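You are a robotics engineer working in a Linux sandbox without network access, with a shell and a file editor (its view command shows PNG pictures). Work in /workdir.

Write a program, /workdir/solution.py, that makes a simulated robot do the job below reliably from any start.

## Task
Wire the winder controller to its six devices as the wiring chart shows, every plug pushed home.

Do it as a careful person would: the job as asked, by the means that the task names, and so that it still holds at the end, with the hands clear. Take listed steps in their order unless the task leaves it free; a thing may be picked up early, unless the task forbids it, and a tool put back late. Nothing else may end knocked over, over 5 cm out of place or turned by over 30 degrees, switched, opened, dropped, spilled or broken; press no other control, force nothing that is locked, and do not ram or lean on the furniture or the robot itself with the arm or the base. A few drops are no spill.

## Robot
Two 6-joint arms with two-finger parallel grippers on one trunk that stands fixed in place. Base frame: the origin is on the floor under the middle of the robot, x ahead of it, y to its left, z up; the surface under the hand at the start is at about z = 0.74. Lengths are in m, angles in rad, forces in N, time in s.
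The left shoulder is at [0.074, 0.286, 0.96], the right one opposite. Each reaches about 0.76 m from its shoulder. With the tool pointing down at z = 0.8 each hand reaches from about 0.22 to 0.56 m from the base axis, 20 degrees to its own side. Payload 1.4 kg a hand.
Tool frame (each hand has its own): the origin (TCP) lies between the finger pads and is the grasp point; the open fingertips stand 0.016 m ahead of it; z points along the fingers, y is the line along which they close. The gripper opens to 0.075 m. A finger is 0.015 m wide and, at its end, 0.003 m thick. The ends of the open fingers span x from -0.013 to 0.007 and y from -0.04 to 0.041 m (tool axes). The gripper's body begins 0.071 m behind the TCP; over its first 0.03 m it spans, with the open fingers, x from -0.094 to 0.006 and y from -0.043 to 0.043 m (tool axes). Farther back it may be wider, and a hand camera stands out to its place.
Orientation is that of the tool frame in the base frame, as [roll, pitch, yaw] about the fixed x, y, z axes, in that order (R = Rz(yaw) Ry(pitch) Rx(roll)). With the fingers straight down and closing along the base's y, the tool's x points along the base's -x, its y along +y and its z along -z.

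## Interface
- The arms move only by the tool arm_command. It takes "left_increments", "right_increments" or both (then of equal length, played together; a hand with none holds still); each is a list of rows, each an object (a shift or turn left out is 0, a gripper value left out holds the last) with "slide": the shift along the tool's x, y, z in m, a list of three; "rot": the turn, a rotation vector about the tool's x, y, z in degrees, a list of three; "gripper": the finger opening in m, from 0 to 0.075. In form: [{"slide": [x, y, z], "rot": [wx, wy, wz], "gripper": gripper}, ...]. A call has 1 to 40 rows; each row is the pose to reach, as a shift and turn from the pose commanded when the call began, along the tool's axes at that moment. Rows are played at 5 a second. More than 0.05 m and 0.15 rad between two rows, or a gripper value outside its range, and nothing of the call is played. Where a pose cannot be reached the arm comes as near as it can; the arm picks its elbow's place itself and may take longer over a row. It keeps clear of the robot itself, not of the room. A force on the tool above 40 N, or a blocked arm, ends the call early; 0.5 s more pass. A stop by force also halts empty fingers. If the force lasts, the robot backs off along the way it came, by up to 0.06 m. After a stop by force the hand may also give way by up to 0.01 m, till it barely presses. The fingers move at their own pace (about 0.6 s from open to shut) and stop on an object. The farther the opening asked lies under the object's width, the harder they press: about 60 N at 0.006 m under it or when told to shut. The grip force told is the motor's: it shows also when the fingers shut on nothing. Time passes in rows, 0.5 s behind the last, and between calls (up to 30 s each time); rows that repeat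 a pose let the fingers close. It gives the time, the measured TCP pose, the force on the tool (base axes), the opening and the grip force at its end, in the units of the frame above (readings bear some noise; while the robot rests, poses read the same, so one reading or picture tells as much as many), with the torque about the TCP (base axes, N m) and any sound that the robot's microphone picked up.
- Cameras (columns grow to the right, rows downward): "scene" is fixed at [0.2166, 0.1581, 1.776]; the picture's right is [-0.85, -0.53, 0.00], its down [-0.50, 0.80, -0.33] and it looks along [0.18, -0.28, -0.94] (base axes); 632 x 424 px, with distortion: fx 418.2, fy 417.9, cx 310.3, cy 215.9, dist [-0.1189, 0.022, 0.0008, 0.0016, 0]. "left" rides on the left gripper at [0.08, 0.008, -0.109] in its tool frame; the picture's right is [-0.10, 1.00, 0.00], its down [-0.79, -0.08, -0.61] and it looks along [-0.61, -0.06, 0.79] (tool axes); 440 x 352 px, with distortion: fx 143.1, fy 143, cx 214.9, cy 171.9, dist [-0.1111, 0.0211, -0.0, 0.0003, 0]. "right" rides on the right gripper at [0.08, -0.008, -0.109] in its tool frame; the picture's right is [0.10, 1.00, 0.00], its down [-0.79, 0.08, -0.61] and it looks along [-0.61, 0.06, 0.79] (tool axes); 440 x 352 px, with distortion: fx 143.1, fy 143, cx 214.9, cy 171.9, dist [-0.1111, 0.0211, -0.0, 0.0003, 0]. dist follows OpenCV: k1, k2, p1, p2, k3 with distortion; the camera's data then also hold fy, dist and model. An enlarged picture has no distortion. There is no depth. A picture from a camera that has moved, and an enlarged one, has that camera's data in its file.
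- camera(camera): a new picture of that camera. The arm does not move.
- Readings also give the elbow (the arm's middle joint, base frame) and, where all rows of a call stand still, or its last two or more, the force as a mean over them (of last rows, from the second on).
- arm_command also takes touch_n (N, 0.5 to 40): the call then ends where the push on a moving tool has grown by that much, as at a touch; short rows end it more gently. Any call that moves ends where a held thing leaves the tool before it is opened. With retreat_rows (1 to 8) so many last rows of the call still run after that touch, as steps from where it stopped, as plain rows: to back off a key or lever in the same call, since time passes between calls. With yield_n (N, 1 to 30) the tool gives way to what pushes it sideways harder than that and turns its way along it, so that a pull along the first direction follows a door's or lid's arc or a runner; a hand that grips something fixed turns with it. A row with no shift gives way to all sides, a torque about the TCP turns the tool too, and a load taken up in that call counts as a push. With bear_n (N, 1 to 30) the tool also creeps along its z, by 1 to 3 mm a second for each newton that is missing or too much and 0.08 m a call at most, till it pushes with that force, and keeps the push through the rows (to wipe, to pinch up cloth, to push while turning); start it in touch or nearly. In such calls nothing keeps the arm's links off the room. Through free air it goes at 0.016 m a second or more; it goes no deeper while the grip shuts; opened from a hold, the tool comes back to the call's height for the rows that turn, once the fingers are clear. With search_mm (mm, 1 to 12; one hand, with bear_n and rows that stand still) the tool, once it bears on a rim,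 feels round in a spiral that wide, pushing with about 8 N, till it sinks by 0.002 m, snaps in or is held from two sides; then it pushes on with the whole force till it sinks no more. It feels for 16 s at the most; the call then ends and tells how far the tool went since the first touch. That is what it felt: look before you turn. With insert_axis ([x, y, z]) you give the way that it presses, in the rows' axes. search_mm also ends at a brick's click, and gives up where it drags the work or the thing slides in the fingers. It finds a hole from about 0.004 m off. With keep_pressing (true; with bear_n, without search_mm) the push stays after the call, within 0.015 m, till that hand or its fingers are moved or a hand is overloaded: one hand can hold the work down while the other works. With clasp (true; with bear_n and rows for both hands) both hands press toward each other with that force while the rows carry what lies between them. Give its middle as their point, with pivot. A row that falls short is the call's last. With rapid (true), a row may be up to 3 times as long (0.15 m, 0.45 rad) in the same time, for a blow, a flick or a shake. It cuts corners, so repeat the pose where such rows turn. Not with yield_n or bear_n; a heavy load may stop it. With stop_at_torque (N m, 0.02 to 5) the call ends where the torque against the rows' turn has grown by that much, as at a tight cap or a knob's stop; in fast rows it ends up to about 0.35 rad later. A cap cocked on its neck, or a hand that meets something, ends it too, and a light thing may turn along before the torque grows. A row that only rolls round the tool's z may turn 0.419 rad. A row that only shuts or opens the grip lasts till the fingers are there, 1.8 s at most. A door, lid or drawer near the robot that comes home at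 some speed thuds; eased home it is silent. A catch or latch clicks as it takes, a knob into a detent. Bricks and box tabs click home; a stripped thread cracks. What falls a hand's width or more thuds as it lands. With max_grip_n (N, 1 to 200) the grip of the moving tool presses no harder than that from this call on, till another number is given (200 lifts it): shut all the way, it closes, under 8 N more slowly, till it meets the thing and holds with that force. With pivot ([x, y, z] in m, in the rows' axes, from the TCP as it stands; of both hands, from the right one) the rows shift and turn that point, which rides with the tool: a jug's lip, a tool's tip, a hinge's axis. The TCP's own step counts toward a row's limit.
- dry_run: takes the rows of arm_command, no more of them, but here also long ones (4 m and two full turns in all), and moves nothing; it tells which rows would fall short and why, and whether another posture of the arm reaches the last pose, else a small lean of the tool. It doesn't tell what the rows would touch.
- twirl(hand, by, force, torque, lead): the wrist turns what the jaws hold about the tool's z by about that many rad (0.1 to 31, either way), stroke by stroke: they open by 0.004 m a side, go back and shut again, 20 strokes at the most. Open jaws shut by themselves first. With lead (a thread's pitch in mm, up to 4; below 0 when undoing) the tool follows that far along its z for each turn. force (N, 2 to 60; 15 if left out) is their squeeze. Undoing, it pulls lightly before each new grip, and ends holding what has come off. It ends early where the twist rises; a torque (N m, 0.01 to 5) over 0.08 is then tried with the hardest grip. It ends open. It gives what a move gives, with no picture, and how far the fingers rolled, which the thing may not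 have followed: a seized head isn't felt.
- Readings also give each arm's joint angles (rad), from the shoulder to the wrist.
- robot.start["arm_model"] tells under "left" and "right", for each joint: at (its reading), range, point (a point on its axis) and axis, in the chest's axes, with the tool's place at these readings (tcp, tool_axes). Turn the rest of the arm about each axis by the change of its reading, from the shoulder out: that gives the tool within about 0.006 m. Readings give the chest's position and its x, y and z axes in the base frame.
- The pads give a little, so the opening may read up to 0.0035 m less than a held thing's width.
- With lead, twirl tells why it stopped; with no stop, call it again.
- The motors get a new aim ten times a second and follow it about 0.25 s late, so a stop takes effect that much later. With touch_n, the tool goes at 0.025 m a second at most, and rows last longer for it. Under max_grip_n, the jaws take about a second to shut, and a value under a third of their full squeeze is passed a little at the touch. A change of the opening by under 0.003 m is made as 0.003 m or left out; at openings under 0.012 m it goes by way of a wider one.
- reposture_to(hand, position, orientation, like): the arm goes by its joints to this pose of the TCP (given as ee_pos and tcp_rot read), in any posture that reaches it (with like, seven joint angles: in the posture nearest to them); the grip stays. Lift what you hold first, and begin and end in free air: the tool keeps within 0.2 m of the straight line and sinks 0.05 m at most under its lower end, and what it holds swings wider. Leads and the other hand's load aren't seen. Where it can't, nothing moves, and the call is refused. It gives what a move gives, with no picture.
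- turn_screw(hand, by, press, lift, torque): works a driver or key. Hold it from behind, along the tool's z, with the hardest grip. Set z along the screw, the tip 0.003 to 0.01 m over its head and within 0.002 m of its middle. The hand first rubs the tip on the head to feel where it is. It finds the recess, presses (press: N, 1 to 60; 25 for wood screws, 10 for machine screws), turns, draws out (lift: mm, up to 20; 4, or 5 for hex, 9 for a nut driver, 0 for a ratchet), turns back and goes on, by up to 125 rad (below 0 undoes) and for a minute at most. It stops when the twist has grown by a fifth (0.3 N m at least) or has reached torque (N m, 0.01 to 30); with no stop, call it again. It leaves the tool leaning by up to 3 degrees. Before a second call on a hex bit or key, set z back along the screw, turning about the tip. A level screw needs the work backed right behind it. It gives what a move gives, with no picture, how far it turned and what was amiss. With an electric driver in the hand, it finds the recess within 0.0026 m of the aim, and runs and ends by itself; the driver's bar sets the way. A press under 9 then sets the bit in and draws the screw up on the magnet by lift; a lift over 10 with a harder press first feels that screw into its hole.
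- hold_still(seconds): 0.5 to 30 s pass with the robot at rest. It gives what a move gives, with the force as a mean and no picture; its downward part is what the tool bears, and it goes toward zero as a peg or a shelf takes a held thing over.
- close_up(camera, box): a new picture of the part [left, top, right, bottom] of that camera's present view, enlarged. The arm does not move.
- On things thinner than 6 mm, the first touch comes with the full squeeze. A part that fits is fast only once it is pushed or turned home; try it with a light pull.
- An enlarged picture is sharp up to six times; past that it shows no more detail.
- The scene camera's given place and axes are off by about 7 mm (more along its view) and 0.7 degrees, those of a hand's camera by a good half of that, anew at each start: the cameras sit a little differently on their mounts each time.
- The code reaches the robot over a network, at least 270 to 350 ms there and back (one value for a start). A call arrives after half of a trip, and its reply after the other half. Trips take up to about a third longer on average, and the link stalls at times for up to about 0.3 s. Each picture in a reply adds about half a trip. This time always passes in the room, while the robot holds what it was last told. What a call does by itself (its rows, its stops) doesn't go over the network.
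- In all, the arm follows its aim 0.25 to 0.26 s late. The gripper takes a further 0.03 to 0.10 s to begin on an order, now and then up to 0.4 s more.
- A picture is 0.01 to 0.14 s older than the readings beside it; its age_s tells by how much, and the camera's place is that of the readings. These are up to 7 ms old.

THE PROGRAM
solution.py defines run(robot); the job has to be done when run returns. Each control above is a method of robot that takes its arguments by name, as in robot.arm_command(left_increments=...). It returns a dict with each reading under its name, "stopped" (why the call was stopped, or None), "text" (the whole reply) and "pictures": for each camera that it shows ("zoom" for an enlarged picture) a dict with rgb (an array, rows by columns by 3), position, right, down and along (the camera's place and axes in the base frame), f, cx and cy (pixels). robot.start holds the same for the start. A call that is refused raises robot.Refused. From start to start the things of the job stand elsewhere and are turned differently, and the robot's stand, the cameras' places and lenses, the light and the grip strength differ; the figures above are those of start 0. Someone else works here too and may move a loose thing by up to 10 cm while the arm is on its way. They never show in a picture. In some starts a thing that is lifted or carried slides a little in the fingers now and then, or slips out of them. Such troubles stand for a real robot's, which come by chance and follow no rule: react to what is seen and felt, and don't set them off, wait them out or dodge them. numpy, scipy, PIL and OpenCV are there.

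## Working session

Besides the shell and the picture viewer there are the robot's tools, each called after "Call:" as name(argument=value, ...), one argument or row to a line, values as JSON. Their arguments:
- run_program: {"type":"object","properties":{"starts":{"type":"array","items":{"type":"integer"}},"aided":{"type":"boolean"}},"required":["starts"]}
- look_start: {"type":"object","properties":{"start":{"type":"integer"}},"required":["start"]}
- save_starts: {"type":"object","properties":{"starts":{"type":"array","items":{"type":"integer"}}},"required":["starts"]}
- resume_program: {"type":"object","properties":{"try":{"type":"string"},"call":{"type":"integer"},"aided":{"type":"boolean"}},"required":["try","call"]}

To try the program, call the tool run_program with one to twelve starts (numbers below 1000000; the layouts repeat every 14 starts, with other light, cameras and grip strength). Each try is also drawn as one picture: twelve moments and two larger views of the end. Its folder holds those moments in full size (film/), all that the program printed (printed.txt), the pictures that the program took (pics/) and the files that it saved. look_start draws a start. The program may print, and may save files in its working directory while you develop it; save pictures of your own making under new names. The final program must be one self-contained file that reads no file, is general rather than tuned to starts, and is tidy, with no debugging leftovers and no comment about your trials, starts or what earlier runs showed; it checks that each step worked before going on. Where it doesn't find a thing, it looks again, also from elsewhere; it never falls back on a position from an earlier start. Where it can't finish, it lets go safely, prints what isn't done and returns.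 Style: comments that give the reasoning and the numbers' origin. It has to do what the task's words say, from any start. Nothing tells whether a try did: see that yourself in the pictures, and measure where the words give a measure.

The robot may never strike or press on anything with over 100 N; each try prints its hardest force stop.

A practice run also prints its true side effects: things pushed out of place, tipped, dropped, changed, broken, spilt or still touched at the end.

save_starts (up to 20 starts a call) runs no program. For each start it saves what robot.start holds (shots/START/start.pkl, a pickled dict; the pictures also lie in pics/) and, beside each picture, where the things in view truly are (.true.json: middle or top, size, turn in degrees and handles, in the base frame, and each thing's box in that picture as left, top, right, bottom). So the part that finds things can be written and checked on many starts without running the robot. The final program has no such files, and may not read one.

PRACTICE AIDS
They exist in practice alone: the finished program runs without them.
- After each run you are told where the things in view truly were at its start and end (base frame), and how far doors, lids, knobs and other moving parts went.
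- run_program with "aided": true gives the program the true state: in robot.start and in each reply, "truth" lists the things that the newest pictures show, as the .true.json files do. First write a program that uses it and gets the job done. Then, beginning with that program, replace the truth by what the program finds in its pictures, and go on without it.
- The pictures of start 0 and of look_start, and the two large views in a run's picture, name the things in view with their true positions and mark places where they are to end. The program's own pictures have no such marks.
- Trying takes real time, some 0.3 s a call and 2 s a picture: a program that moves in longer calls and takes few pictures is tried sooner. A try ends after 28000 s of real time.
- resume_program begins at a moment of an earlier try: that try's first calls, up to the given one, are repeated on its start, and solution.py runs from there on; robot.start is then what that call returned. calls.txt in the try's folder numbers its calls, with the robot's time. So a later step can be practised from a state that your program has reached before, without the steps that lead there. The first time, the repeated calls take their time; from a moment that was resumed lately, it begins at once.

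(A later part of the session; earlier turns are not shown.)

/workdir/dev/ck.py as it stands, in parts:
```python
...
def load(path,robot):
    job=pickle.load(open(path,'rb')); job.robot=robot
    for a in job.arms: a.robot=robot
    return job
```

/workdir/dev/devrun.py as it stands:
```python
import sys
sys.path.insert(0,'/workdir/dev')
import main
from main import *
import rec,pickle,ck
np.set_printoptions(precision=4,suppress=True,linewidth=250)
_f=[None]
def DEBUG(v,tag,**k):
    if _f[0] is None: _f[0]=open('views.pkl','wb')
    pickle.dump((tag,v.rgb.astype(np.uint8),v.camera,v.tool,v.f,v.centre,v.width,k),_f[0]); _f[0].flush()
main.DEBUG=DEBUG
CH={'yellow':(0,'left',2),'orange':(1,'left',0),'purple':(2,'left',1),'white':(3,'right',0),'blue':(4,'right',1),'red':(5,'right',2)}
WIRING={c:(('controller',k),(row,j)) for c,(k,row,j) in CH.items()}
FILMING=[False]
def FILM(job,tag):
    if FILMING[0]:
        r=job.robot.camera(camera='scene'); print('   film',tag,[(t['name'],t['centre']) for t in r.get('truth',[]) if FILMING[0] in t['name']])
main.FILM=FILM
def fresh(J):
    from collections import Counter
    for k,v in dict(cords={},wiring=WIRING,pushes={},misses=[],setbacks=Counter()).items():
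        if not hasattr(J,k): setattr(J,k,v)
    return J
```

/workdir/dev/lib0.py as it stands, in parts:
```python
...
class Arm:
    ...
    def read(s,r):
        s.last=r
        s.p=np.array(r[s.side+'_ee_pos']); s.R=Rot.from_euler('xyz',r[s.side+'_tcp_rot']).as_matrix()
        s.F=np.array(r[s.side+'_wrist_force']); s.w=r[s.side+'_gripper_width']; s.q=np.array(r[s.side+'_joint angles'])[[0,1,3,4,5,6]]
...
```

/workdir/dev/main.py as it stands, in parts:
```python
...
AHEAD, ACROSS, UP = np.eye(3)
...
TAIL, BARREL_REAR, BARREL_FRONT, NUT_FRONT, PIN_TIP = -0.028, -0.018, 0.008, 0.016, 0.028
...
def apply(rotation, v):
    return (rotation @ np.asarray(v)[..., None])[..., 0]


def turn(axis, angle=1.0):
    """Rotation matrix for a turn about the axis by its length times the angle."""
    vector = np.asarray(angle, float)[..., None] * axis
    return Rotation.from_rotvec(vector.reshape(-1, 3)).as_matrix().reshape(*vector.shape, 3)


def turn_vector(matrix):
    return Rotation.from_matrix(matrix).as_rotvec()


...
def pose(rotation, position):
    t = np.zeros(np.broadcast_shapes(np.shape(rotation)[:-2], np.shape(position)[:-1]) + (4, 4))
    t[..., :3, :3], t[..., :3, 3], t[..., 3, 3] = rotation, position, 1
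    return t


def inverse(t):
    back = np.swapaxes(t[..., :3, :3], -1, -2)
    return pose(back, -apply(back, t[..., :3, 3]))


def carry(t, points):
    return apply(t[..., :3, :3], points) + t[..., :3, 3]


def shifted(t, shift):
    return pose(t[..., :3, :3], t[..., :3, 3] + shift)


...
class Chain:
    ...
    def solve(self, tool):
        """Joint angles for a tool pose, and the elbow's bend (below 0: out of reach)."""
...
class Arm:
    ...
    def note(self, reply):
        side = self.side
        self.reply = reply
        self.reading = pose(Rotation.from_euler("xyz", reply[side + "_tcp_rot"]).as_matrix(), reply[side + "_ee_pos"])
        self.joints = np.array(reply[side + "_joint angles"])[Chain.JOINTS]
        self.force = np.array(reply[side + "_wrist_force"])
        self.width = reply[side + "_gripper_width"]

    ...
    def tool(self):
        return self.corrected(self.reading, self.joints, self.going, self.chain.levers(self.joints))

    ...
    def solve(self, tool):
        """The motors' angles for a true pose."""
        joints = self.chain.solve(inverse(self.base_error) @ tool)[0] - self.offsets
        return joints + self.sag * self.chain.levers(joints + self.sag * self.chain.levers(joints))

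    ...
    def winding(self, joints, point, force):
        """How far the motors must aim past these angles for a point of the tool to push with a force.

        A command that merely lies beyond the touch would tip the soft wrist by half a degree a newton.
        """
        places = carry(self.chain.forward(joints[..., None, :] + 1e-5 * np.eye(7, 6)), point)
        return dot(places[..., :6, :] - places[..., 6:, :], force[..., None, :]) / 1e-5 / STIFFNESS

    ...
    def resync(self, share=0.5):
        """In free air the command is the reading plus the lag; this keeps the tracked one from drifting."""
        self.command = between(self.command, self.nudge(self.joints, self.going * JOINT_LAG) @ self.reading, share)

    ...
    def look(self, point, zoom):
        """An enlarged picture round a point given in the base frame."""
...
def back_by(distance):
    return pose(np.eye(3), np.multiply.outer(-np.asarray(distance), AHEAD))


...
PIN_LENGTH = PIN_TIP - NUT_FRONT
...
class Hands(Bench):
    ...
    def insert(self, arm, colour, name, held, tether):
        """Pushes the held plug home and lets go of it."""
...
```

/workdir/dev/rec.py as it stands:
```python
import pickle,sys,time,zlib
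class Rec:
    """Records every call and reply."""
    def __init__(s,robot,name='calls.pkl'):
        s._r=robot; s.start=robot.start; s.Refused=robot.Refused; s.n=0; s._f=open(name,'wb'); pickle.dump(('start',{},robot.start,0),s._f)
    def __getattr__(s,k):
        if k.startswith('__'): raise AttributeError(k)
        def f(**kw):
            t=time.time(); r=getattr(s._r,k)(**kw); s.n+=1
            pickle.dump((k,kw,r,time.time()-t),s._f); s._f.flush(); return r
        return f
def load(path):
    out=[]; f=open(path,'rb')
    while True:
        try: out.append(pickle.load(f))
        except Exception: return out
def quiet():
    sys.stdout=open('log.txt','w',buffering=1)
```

View /workdir/v/m.png

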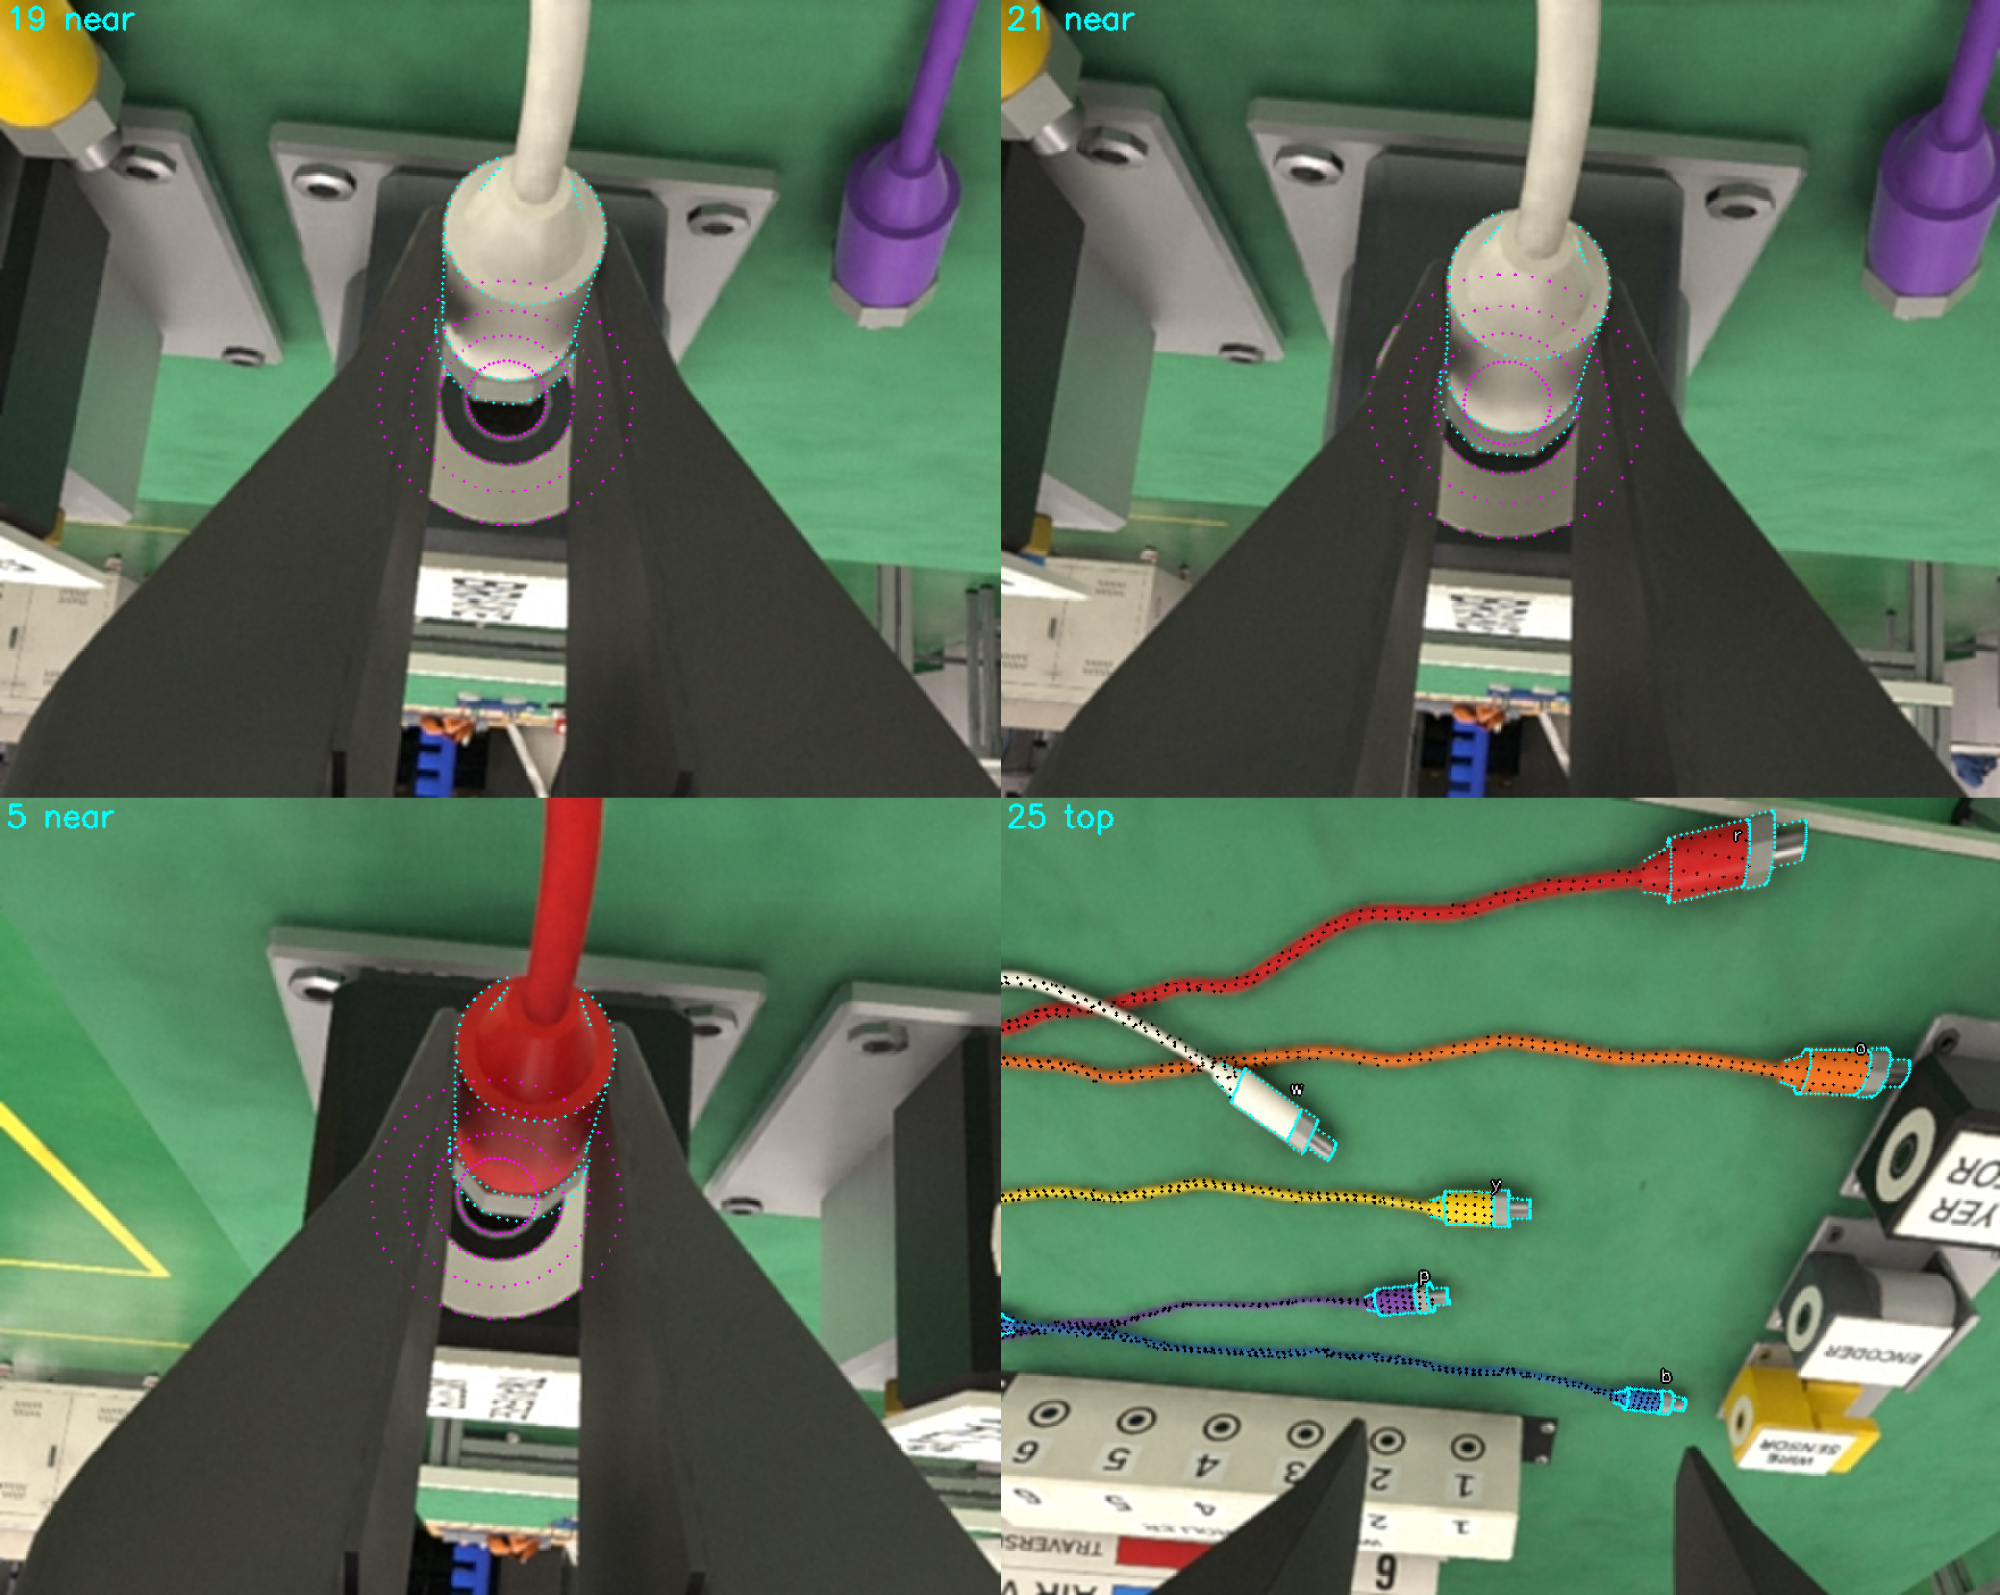

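```bash
cd /workdir && sed -n 50,62p runs/017_start0/calls.txt; cat > dev/exp.py <<'E'
from devrun import *
def setup(robot,run,ckf,call,off,name,viewi,side='right'):
    robot=rec.Rec(robot)
    J=fresh(ck.load(f'/workdir/runs/{run}/{ckf}',robot)); robot.n=call
    C=rec.load(f'/workdir/runs/{run}/calls.pkl'); arm=getattr(J,side)
    prev=[c for c in C[1:call-off+1] if c[0]=='arm_command']
    arm.note(prev[-2][2]); j0=arm.joints; arm.note(prev[-1][2]); arm.going=np.clip((arm.joints-j0)/0.0015,-1,1); arm.command=arm.reading.copy(); arm.resync(1.0)
    V=rec.load(f'/workdir/runs/{run}/views.pkl')[viewi]; held=inverse(V[3])@V[7]['plug']; socket=V[7]['socket']
    return robot,J,arm,held,socket
E
cat > solution.py <<'E'
import sys
sys.path.insert(0,'/workdir/dev')
from exp import *
def run(robot):
    robot,J,arm,held,socket=setup(robot,'017_start0','s0.ck',57,32,('right',2),5)
    def tool_at(depth,rot=(0,0,0)):
        return socket@back_by(-0.004)@pose(turn(np.radians(rot)),np.zeros(3))@back_by(0.004)@back_by(NUT_FRONT)@back_by(PIN_LENGTH-depth)@inverse(held)
    def press(tools,forces,tag=''):
        path=arm.solve(np.asarray(tools))
        done=arm.run(path,winding=arm.winding(path,held[:3,3],np.outer(forces,socket[:3,0])))
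        P=inverse(socket)@arm.tool@held
        print(tag,f"press {forces[-1]:.0f}: tip",np.round(carry(P,PIN_TIP*AHEAD)*1000,1),"rot",np.round(np.degrees(turn_vector(P[:3,:3])),1),"F",np.round(arm.force@socket[:3,:3],1),'M',np.round(np.array(arm.reply['right_torque'])@socket[:3,:3],2),arm.heard,(arm.reply["stopped"] or "")[:80])
        return 'snap' in arm.heard or not done
    def pic(tag):
        v=arm.look(socket[:3,3],2); DEBUG(v,tag)
        r=robot.camera(camera='scene'); print('    ',[t for t in r['truth'] if t['name']=='red plug' and t['centre'][1]<-0.3])
    pic('free')
    count=24; turns=np.arange(count)*2*math.pi/7; radii=0.003*np.interp(np.arange(count),[-1,0.75*count,count-1],[0,1,0])
    spiral=shifted(tool_at(0.005),apply(socket[:3,:3],radii[:,None]*np.column_stack([0*turns,np.cos(turns),np.sin(turns)])))
    press([tool_at(-0.003),tool_at(0.001),*spiral,*[tool_at(0.008)]*2],[0,1.5,*[3]*count,8,8])
    pic('8')
    press([tool_at(0.012)]*3,[18]*3); pic('18')
    for rot in ((0,-3,0),(0,-6,0),(0,3,0),(0,0,3),(0,0,-3),(20,0,0),(-20,0,0),(0,0,0)):
        if press([tool_at(0.012,rot)]*3,[18]*3,str(rot)): break
    else:
        for f in (26,31,35,39):
            if press([tool_at(0.012)]*3,[f]*3): break
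    pic('end')
E
```

```text
50 102.5 s arm_command
51 102.9 s camera
52 107.9 s arm_command
53 108.3 s camera
54 110.9 s arm_command
55 111.3 s camera
56 112.9 s arm_command
57 114.4 s arm_command
58 114.7 s close_up
59 121.4 s arm_command
60 122.9 s arm_command
61 124.3 s arm_command
62 125.9 s arm_command
```

Call:
resume_program(
  try="017_start0",
  call=57,
  aided=true,
)

```text
start 0: the program ran to its end; ended at 136 s after 16 calls; force stops 0; side effects: cw red lead b is still touched; picture: runs/018_start0/film.png
truly, at the start (base frame, m): orange lead middle [0.342, -0.021, 0.743]; orange plug middle [0.319, 0.212, 0.748], turned 5.0 degrees; orange plug middle [0.364, -0.254, 0.748], turned -174.0 degrees; purple lead middle [0.52, -0.221, 0.743]; purple plug middle [0.467, 0.007, 0.748], turned 13.0 degrees; purple plug middle [0.573, -0.448, 0.748], turned -167.0 degrees; yellow lead middle [0.425, -0.181, 0.743]; yellow plug middle [0.401, 0.052, 0.748], turned 6.0 degrees; yellow plug middle [0.448, -0.413, 0.748], turned -175.0 degrees; red lead middle [0.302, -0.123, 0.743]; red plug middle [0.311, 0.111, 0.748], turned -2.0 degrees; red plug middle [0.292, -0.357, 0.748], turned 178.0 degrees; blue lead middle [0.527, -0.051, 0.743]; blue plug middle [0.537, 0.183, 0.748], turned -3.0 degrees; blue plug middle [0.516, -0.284, 0.749], turned 175.0 degrees; white lead middle [0.416, -0.035, 0.744]
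truly, at the end (base frame, m): orange lead middle [0.342, -0.021, 0.743]; orange plug middle [0.319, 0.212, 0.748], turned 5.0 degrees; orange plug middle [0.364, -0.254, 0.748], turned -174.0 degrees; purple lead middle [0.52, -0.221, 0.743]; purple plug middle [0.467, 0.007, 0.748], turned 13.0 degrees; purple plug middle [0.573, -0.448, 0.748], turned -167.0 degrees; yellow lead middle [0.425, -0.181, 0.743]; yellow plug middle [0.401, 0.052, 0.748], turned 6.0 degrees; yellow plug middle [0.448, -0.413, 0.748], turned -175.0 degrees; red lead middle [0.29, -0.203, 0.752]; red plug middle [0.285, 0.018, 0.748], turned -23.0 degrees; red plug middle [0.335, -0.424, 0.782], turned 180.0 degrees; blue lead middle [0.527, -0.051, 0.743]; blue plug middle [0.537, 0.183, 0.748], turned -3.0 degrees; blue plug middle [0.516, -0.284, 0.749], turned 175.0 degrees; white lead middle [0.416, -0.035, 0.744]
     [{'name': 'red plug', 'centre': [0.336, -0.402, 0.782], 'size': [0.017, 0.017, 0.056], 'yaw': 180.0, 'tilt': 90, 'foot_top_z': [0.774, 0.791]}]
 press 8: tip [7.  0.7 1. ] rot [ 0.3 -0.   0.5] F [-9.4  3.1  1.3] M [-0.01 -0.07 -0.03]  
     [{'name': 'red plug', 'centre': [0.335, -0.416, 0.782], 'size': [0.017, 0.017, 0.056], 'yaw': 180.0, 'tilt': 89, 'foot_top_z': [0.774, 0.791]}]
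 press 18: tip [13.   1.4  2.2] rot [-0.1 -0.8  0.3] F [-17.5  -2.8   1.9] M [ 0.13 -0.04 -0.03]  
     [{'name': 'red plug', 'centre': [0.335, -0.419, 0.782], 'size': [0.017, 0.017, 0.056], 'yaw': 180.0, 'tilt': 90, 'foot_top_z': [0.774, 0.791]}]
(0, -3, 0) press 18: tip [13.4  0.8  1.8] rot [ 0.2 -3.3 -0.4] F [-14.8   0.7   3.9] M [0.   0.37 0.08]  
(0, -6, 0) press 18: tip [13.1  0.4  2.2] rot [ 0.3 -5.5 -0.2] F [-12.7  -1.    5.5] M [-0.01  0.82  0.12]  
(0, 3, 0) press 18: tip [13.9  1.1  1.9] rot [0.1 1.8 0.2] F [-19.3   0.5  -3.3] M [ 0.13 -0.17 -0.08]  
(0, 0, 3) press 18: tip [14.3  0.7  1.9] rot [ 0.4 -0.   2.4] F [-15.2   3.6  -0.1] M [0.09 0.36 0.01]  
(0, 0, -3) press 18: tip [14.4  0.5  1.7] rot [ 0.  -0.1 -3.2] F [-14.   -2.6   0.8] M [0.16 0.34 0.14]  
(20, 0, 0) press 18: tip [17.4 -0.9  2.8] rot [19.5 -1.3 -0.1] F [-17.3   3.6  -0.5] M [-0.08 -0.01  0.1 ] snap 
     [{'name': 'red plug', 'centre': [0.335, -0.424, 0.782], 'size': [0.017, 0.017, 0.056], 'yaw': 180.0, 'tilt': 90, 'foot_top_z': [0.771, 0.793]}]
```

```bash
cd /workdir && python3 - <<'E'
s=open('solution.py').read()
a=s.index("    for rot in ((0,-3,0)"); b=s.index("    pic('end')")
s=s[:a]+"""    for rot in ((-5,0,0),(-10,0,0),(-15,0,0),(-20,0,0),(-10,0,0),(0,0,0),(10,0,0),(20,0,0)):
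        if press([tool_at(0.012,rot)]*3,[18]*3,str(rot)): break
"""+s[b:]
open('solution.py','w').write(s)
E
```

```text
(no output)
```

Call:
resume_program(
  try="017_start0",
  call=57,
  aided=true,
)

```text
start 0: the program ran to its end; ended at 135 s after 15 calls; force stops 0; side effects: cw red lead b is still touched; picture: runs/019_start0/film.png
truly, at the start (base frame, m): orange lead middle [0.342, -0.021, 0.743]; orange plug middle [0.319, 0.212, 0.748], turned 5.0 degrees; orange plug middle [0.364, -0.254, 0.748], turned -174.0 degrees; purple lead middle [0.52, -0.221, 0.743]; purple plug middle [0.467, 0.007, 0.748], turned 13.0 degrees; purple plug middle [0.573, -0.448, 0.748], turned -167.0 degrees; yellow lead middle [0.425, -0.181, 0.743]; yellow plug middle [0.401, 0.052, 0.748], turned 6.0 degrees; yellow plug middle [0.448, -0.413, 0.748], turned -175.0 degrees; red lead middle [0.302, -0.123, 0.743]; red plug middle [0.311, 0.111, 0.748], turned -2.0 degrees; red plug middle [0.292, -0.357, 0.748], turned 178.0 degrees; blue lead middle [0.527, -0.051, 0.743]; blue plug middle [0.537, 0.183, 0.748], turned -3.0 degrees; blue plug middle [0.516, -0.284, 0.749], turned 175.0 degrees; white lead middle [0.416, -0.035, 0.744]
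truly, at the end (base frame, m): orange lead middle [0.342, -0.021, 0.743]; orange plug middle [0.319, 0.212, 0.748], turned 5.0 degrees; orange plug middle [0.364, -0.254, 0.748], turned -174.0 degrees; purple lead middle [0.52, -0.221, 0.743]; purple plug middle [0.467, 0.007, 0.748], turned 13.0 degrees; purple plug middle [0.573, -0.448, 0.748], turned -167.0 degrees; yellow lead middle [0.425, -0.181, 0.743]; yellow plug middle [0.401, 0.052, 0.748], turned 6.0 degrees; yellow plug middle [0.448, -0.413, 0.748], turned -175.0 degrees; red lead middle [0.286, -0.203, 0.751]; red plug middle [0.285, 0.017, 0.748], turned -25.0 degrees; red plug middle [0.335, -0.424, 0.782], turned 179.0 degrees; blue lead middle [0.527, -0.051, 0.743]; blue plug middle [0.537, 0.183, 0.748], turned -3.0 degrees; blue plug middle [0.516, -0.284, 0.749], turned 175.0 degrees; white lead middle [0.416, -0.035, 0.744]
     [{'name': 'red plug', 'centre': [0.336, -0.402, 0.782], 'size': [0.017, 0.017, 0.056], 'yaw': 180.0, 'tilt': 90, 'foot_top_z': [0.774, 0.791]}]
 press 8: tip [7.1 0.6 1.1] rot [ 0.2 -0.2  0.5] F [-9.7  1.8  1. ] M [ 0.   -0.13 -0.04]  
     [{'name': 'red plug', 'centre': [0.335, -0.416, 0.782], 'size': [0.017, 0.017, 0.056], 'yaw': 180.0, 'tilt': 90, 'foot_top_z': [0.774, 0.791]}]
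 press 18: tip [13.   1.3  2.3] rot [ 0.3 -0.8  0.4] F [-18.9  -0.7   1.5] M [ 0.08 -0.15 -0.06]  
     [{'name': 'red plug', 'centre': [0.335, -0.419, 0.782], 'size': [0.017, 0.017, 0.056], 'yaw': 180.0, 'tilt': 90, 'foot_top_z': [0.774, 0.791]}]
(-5, 0, 0) press 18: tip [13.8  1.2  1.4] rot [-4.5 -0.2 -0.4] F [-14.9  -2.4   1. ] M [0.14 0.32 0.04]  
(-10, 0, 0) press 18: tip [14.2  1.3  1.1] rot [-9.4 -0.4 -0.7] F [-15.   -4.1   1.4] M [ 0.16  0.28 -0.04]  
(-15, 0, 0) press 18: tip [14.2  1.6  1. ] rot [-14.3  -0.1  -0.7] F [-14.2  -3.7   0.7] M [ 0.14  0.36 -0.05]  
(-20, 0, 0) press 18: tip [14.3  1.2  0.8] rot [-19.4  -0.2  -0.7] F [-14.5  -3.1  -0.8] M [ 0.13  0.32 -0.08]  
(-10, 0, 0) press 18: tip [17.1  1.9  1.9] rot [-9.6 -1.6 -0. ] F [-16.    4.1  -2.2] M [ 0.05  0.15 -0.01] snap 
     [{'name': 'red plug', 'centre': [0.335, -0.424, 0.782], 'size': [0.017, 0.017, 0.056], 'yaw': 179.0, 'tilt': 91, 'foot_top_z': [0.772, 0.792]}]
```

```bash
cd /workdir && ls runs/015_start0/pics | head -30; cat src/30_rings.py; cat dev/mont.py; cat dev/draw.py; head -34 runs/015_start0/calls.txt | tr '\n' ';'
```

```text
000_left.json
000_left.png
000_right.json
000_right.png
000_scene.json
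000_scene.png
004_zoom.json
004_zoom.png
005_zoom.json
005_zoom.png
007_zoom.json
007_zoom.png
008_zoom.json
008_zoom.png
011_zoom.json
011_zoom.png
012_zoom.json
012_zoom.png
014_zoom.json
014_zoom.png
017_zoom.json
017_zoom.png
022_zoom.json
022_zoom.png
023_zoom.json
023_zoom.png
025_zoom.json
025_zoom.png
027_zoom.json
027_zoom.png
# ---- Sockets -----------------------------------------------------------------------------
CIRCLE = np.linspace(0, 2 * math.pi, 48, endpoint=False)


def ellipse_points(ellipse, scale):
    """Points round an OpenCV ellipse; scale may be an array, which adds a first axis."""
    middle, (a, b), angle = ellipse
    spokes = np.column_stack([a / 2 * np.cos(CIRCLE), b / 2 * np.sin(CIRCLE)]) @ turn(UP, rad(angle))[:2, :2].T
    return middle + np.multiply.outer(scale, spokes)


def ellipse_misfit(ellipse, points):
    middle, (a, b), angle = ellipse
    local = (points - middle) @ turn(UP, rad(angle))[:2, :2]
    return np.abs(np.hypot(local[:, 0] * 2 / a, local[:, 1] * 2 / b) - 1)


def ring_kind(grey, ellipse):
    """+1 for a controller's ring, -1 for a device's, else 0.

    The controller's is dark from 0.70 of its radius outward, on a light panel and round a dark hole.
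    A device's is light from 0.52 of its radius outward, on a darker face and round a dark middle.
    """
    hole, middle, inner, band, outer, rim, round_about = sample(
        grey, ellipse_points(ellipse, np.array([0.3, 0.43, 0.58, 0.76, 0.85, 1.09, 1.17])))
    if (np.mean(round_about > 1.4 * outer + 5) > 0.9 and np.mean(inner > 1.2 * outer + 5) > 0.85
            and np.median(hole) < 0.8 * np.median(inner)):
        return 1
    if (np.mean(band > 1.1 * rim + 5) > 0.8 and np.mean(band > 1.2 * middle + 5) > 0.9
            and np.median(inner) > 0.75 * np.median(band) and np.median(band) > 60):
        return -1
    return 0


def circle_pose(rays):
    """Middle and the two possible normals of the unit circle on whose cone the rays lie."""
    mean = unit(rays.mean(0))
    across = unit(np.cross(mean, ACROSS))
    axes = np.array([across, np.cross(mean, across), mean])
    local = rays @ axes.T
    size = local[:, 0].std()
    x, y = local[:, 0] / local[:, 2] / size, local[:, 1] / local[:, 2] / size
    a, b, c, d, e, f = np.linalg.svd(np.column_stack([x * x, x * y, y * y, x, y, np.ones_like(x)]))[2][-1]
    cone = np.array([[a, b / 2, d / 2 * size], [b / 2, c, e / 2 * size], [d / 2 * size, e / 2 * size, f * size ** 2]])
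    (low, mid, high), vectors = np.linalg.eigh(cone * np.sign(a))
    if not low < 0 < mid:
        return []
    along, wide = vectors[:, 0] * np.sign(vectors[2, 0]), vectors[:, 2]
    g, h = math.sqrt((high - mid) / (high - low)), math.sqrt((mid - low) / (high - low))
    return [((s * g * low * wide + h * high * along) @ axes / math.sqrt(-high * low), (s * g * wide + h * along) @ axes)
            for s in (1, -1)]


def find_rings(view):
    """Whole socket rings in a picture: (row, middle, inward normal), the last two in the camera's axes."""
    # The blue channel parts the white rings from the yellow device too.
    grey = cv2.GaussianBlur(view.rgb @ np.float32([0.2, 0.2, 0.6]), (0, 0), 0.7)
    found = []
    for threshold in range(25, 215, 12):
        for contour in cv2.findContours((grey > threshold).astype(np.uint8), cv2.RETR_LIST, cv2.CHAIN_APPROX_NONE)[0]:
            if 28 < len(contour) < 1000:
                ellipse = cv2.fitEllipse(contour)
                short, long = sorted(ellipse[1])
                if short > max(9, 0.35 * long) and \
                        ellipse_misfit(ellipse, contour[:, 0]).max() * short / 2 < 1 + 0.02 * short:
                    found.append((ring_kind(grey, ellipse), ellipse))
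    rings, taken = [], []
    # The light inside of a controller's ring looks like a device's ring, so the controller's come first.
    for kind, ellipse in sorted((item for item in found if item[0]), key=lambda item: -item[0]):
        if any(math.dist(ellipse[0], other) < min(ellipse[1]) / 2 for other in taken):
            continue
        taken.append(ellipse[0])
        for _ in range(2):
            spokes = ellipse_points(ellipse, np.linspace(0.84, 1.16, 33))
            slope = kind * np.gradient(sample(grey, spokes), axis=0)
            weight = np.maximum(slope - 0.5 * slope.max(0), 0)[..., None] + 1e-9
            edge = (spokes * weight).sum(0) / weight.sum(0)
            keep = np.ones(len(edge), bool)
            for _ in range(3):
                ellipse = cv2.fitEllipse(edge[keep].astype(np.float32))
                misfit = ellipse_misfit(ellipse, edge)
                keep = misfit < max(3 * np.median(misfit), 0.005)
        poses = circle_pose(view.rays(edge[keep]))
        if not poses or not view.inside(edge, 2).all():
            continue
        # Sockets are level, which settles the normal; where it points tells the row.
        middle, normal = min(poses, key=lambda item: abs(view.camera[2, :3] @ item[1]))
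        inward = view.camera[:3, :3] @ normal
        row = "controller" if inward[0] > 0.8 else "left" if inward[1] > 0.8 else "right" if inward[1] < -0.8 else None
        if row and (kind > 0) == (row == "controller") and abs(inward[2]) < 0.25:
            middle = middle * RING_RADIUS[row]
            if abs(carry(view.camera, middle)[2] - SOCKET_Z) < 0.045:
                rings.append((row, middle, normal))
    return rings


import sys,cv2,numpy as np,os
# mont.py out cols width files...
out,cols,w=sys.argv[1],int(sys.argv[2]),int(sys.argv[3]); a=[]
for f in sys.argv[4:]:
    im=cv2.imread(f); h=int(w*0.8); s=min(w/im.shape[1],h/im.shape[0]); im=cv2.resize(im,None,fx=s,fy=s,interpolation=cv2.INTER_AREA if s<1 else cv2.INTER_CUBIC)
    c=np.zeros((h,w,3),np.uint8); c[:im.shape[0],:im.shape[1]]=im[:h,:w]; cv2.putText(c,os.path.basename(f)[:-4],(3,14),0,0.5,(255,255,0),1); a.append(c)
while len(a)%cols: a.append(a[0]*0)
cv2.imwrite(out,np.vstack([np.hstack(a[i:i+cols]) for i in range(0,len(a),cols)]))
from main import *
def canvas(v,k=2): return cv2.resize(np.ascontiguousarray(v.rgb[...,::-1]).astype(np.uint8),None,fx=k,fy=k,interpolation=cv2.INTER_CUBIC)
def dots(im,v,P,col=(255,255,0),k=2):
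    for p in (v.project(P).reshape(-1,2)+0.5)*k-0.5:
        if abs(p).max()<5000: cv2.circle(im,(int(round(p[0])),int(round(p[1]))),0 if k==1 else 1,col,-1)
def drawplug(im,v,plug,txt='',k=2,col=(255,255,0)):
    dots(im,v,carry(plug,plug_edges(plug,v.eye)[0]),col,k); p=(v.project(plug[:3,3])*k).astype(int)
    if txt: cv2.putText(im,txt,(int(p[0])+12,int(p[1])-16),0,0.5,(0,0,0),3); cv2.putText(im,txt,(int(p[0])+12,int(p[1])-16),0,0.5,(255,255,255),1)
def sheet(ims,cols,out='/workdir/v/m.png',w=None):
    h0,w0=max(i.shape[0] for i in ims),max(i.shape[1] for i in ims); A=[]
    for i in ims:
        c=np.zeros((h0,w0,3),np.uint8); c[:i.shape[0],:i.shape[1]]=i; A.append(c)
    while len(A)%cols: A.append(A[0]*0)
    m=np.vstack([np.hstack(A[i:i+cols]) for i in range(0,len(A),cols)])
    if w: m=cv2.resize(m,None,fx=w/m.shape[1],fy=w/m.shape[1],interpolation=cv2.INTER_AREA)
    cv2.imwrite(out,m)
1 3.3 s arm_command;2 6.2 s arm_command;3 6.5 s close_up;4 7.1 s close_up;5 9.3 s arm_command;6 9.7 s close_up;7 10.3 s close_up;8 15.4 s arm_command;9 15.8 s close_up;10 16.4 s close_up;11 18.8 s arm_command;12 19.1 s close_up;13 25.4 s arm_command;14 25.9 s close_up;15 31.4 s arm_command;16 37.1 s arm_command;17 37.4 s close_up;18 38.0 s close_up;19 41.9 s arm_command;20 42.3 s close_up;21 42.8 s close_up;22 48.0 s arm_command;23 48.3 s close_up;24 48.9 s close_up;25 51.7 s arm_command;26 52.1 s close_up;27 58.6 s arm_command;28 59.0 s close_up;29 61.5 s arm_command;30 61.9 s close_up;31 64.9 s arm_command;32 65.3 s close_up;33 69.0 s arm_command;34 72.5 s arm_command;
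```

```bash
cd /workdir && ls runs/015_start0/pics/*zoom.png | head -15 | tr '\n' ' '; python3 dev/mont.py v/m.png 4 500 $(ls runs/015_start0/pics/*zoom.png | head -12)
```

```text
runs/015_start0/pics/004_zoom.png runs/015_start0/pics/005_zoom.png runs/015_start0/pics/007_zoom.png runs/015_start0/pics/008_zoom.png runs/015_start0/pics/011_zoom.png runs/015_start0/pics/012_zoom.png runs/015_start0/pics/014_zoom.png runs/015_start0/pics/017_zoom.png runs/015_start0/pics/022_zoom.png runs/015_start0/pics/023_zoom.png runs/015_start0/pics/025_zoom.png runs/015_start0/pics/027_zoom.png runs/015_start0/pics/030_zoom.png runs/015_start0/pics/031_zoom.png runs/015_start0/pics/033_zoom.png 
```

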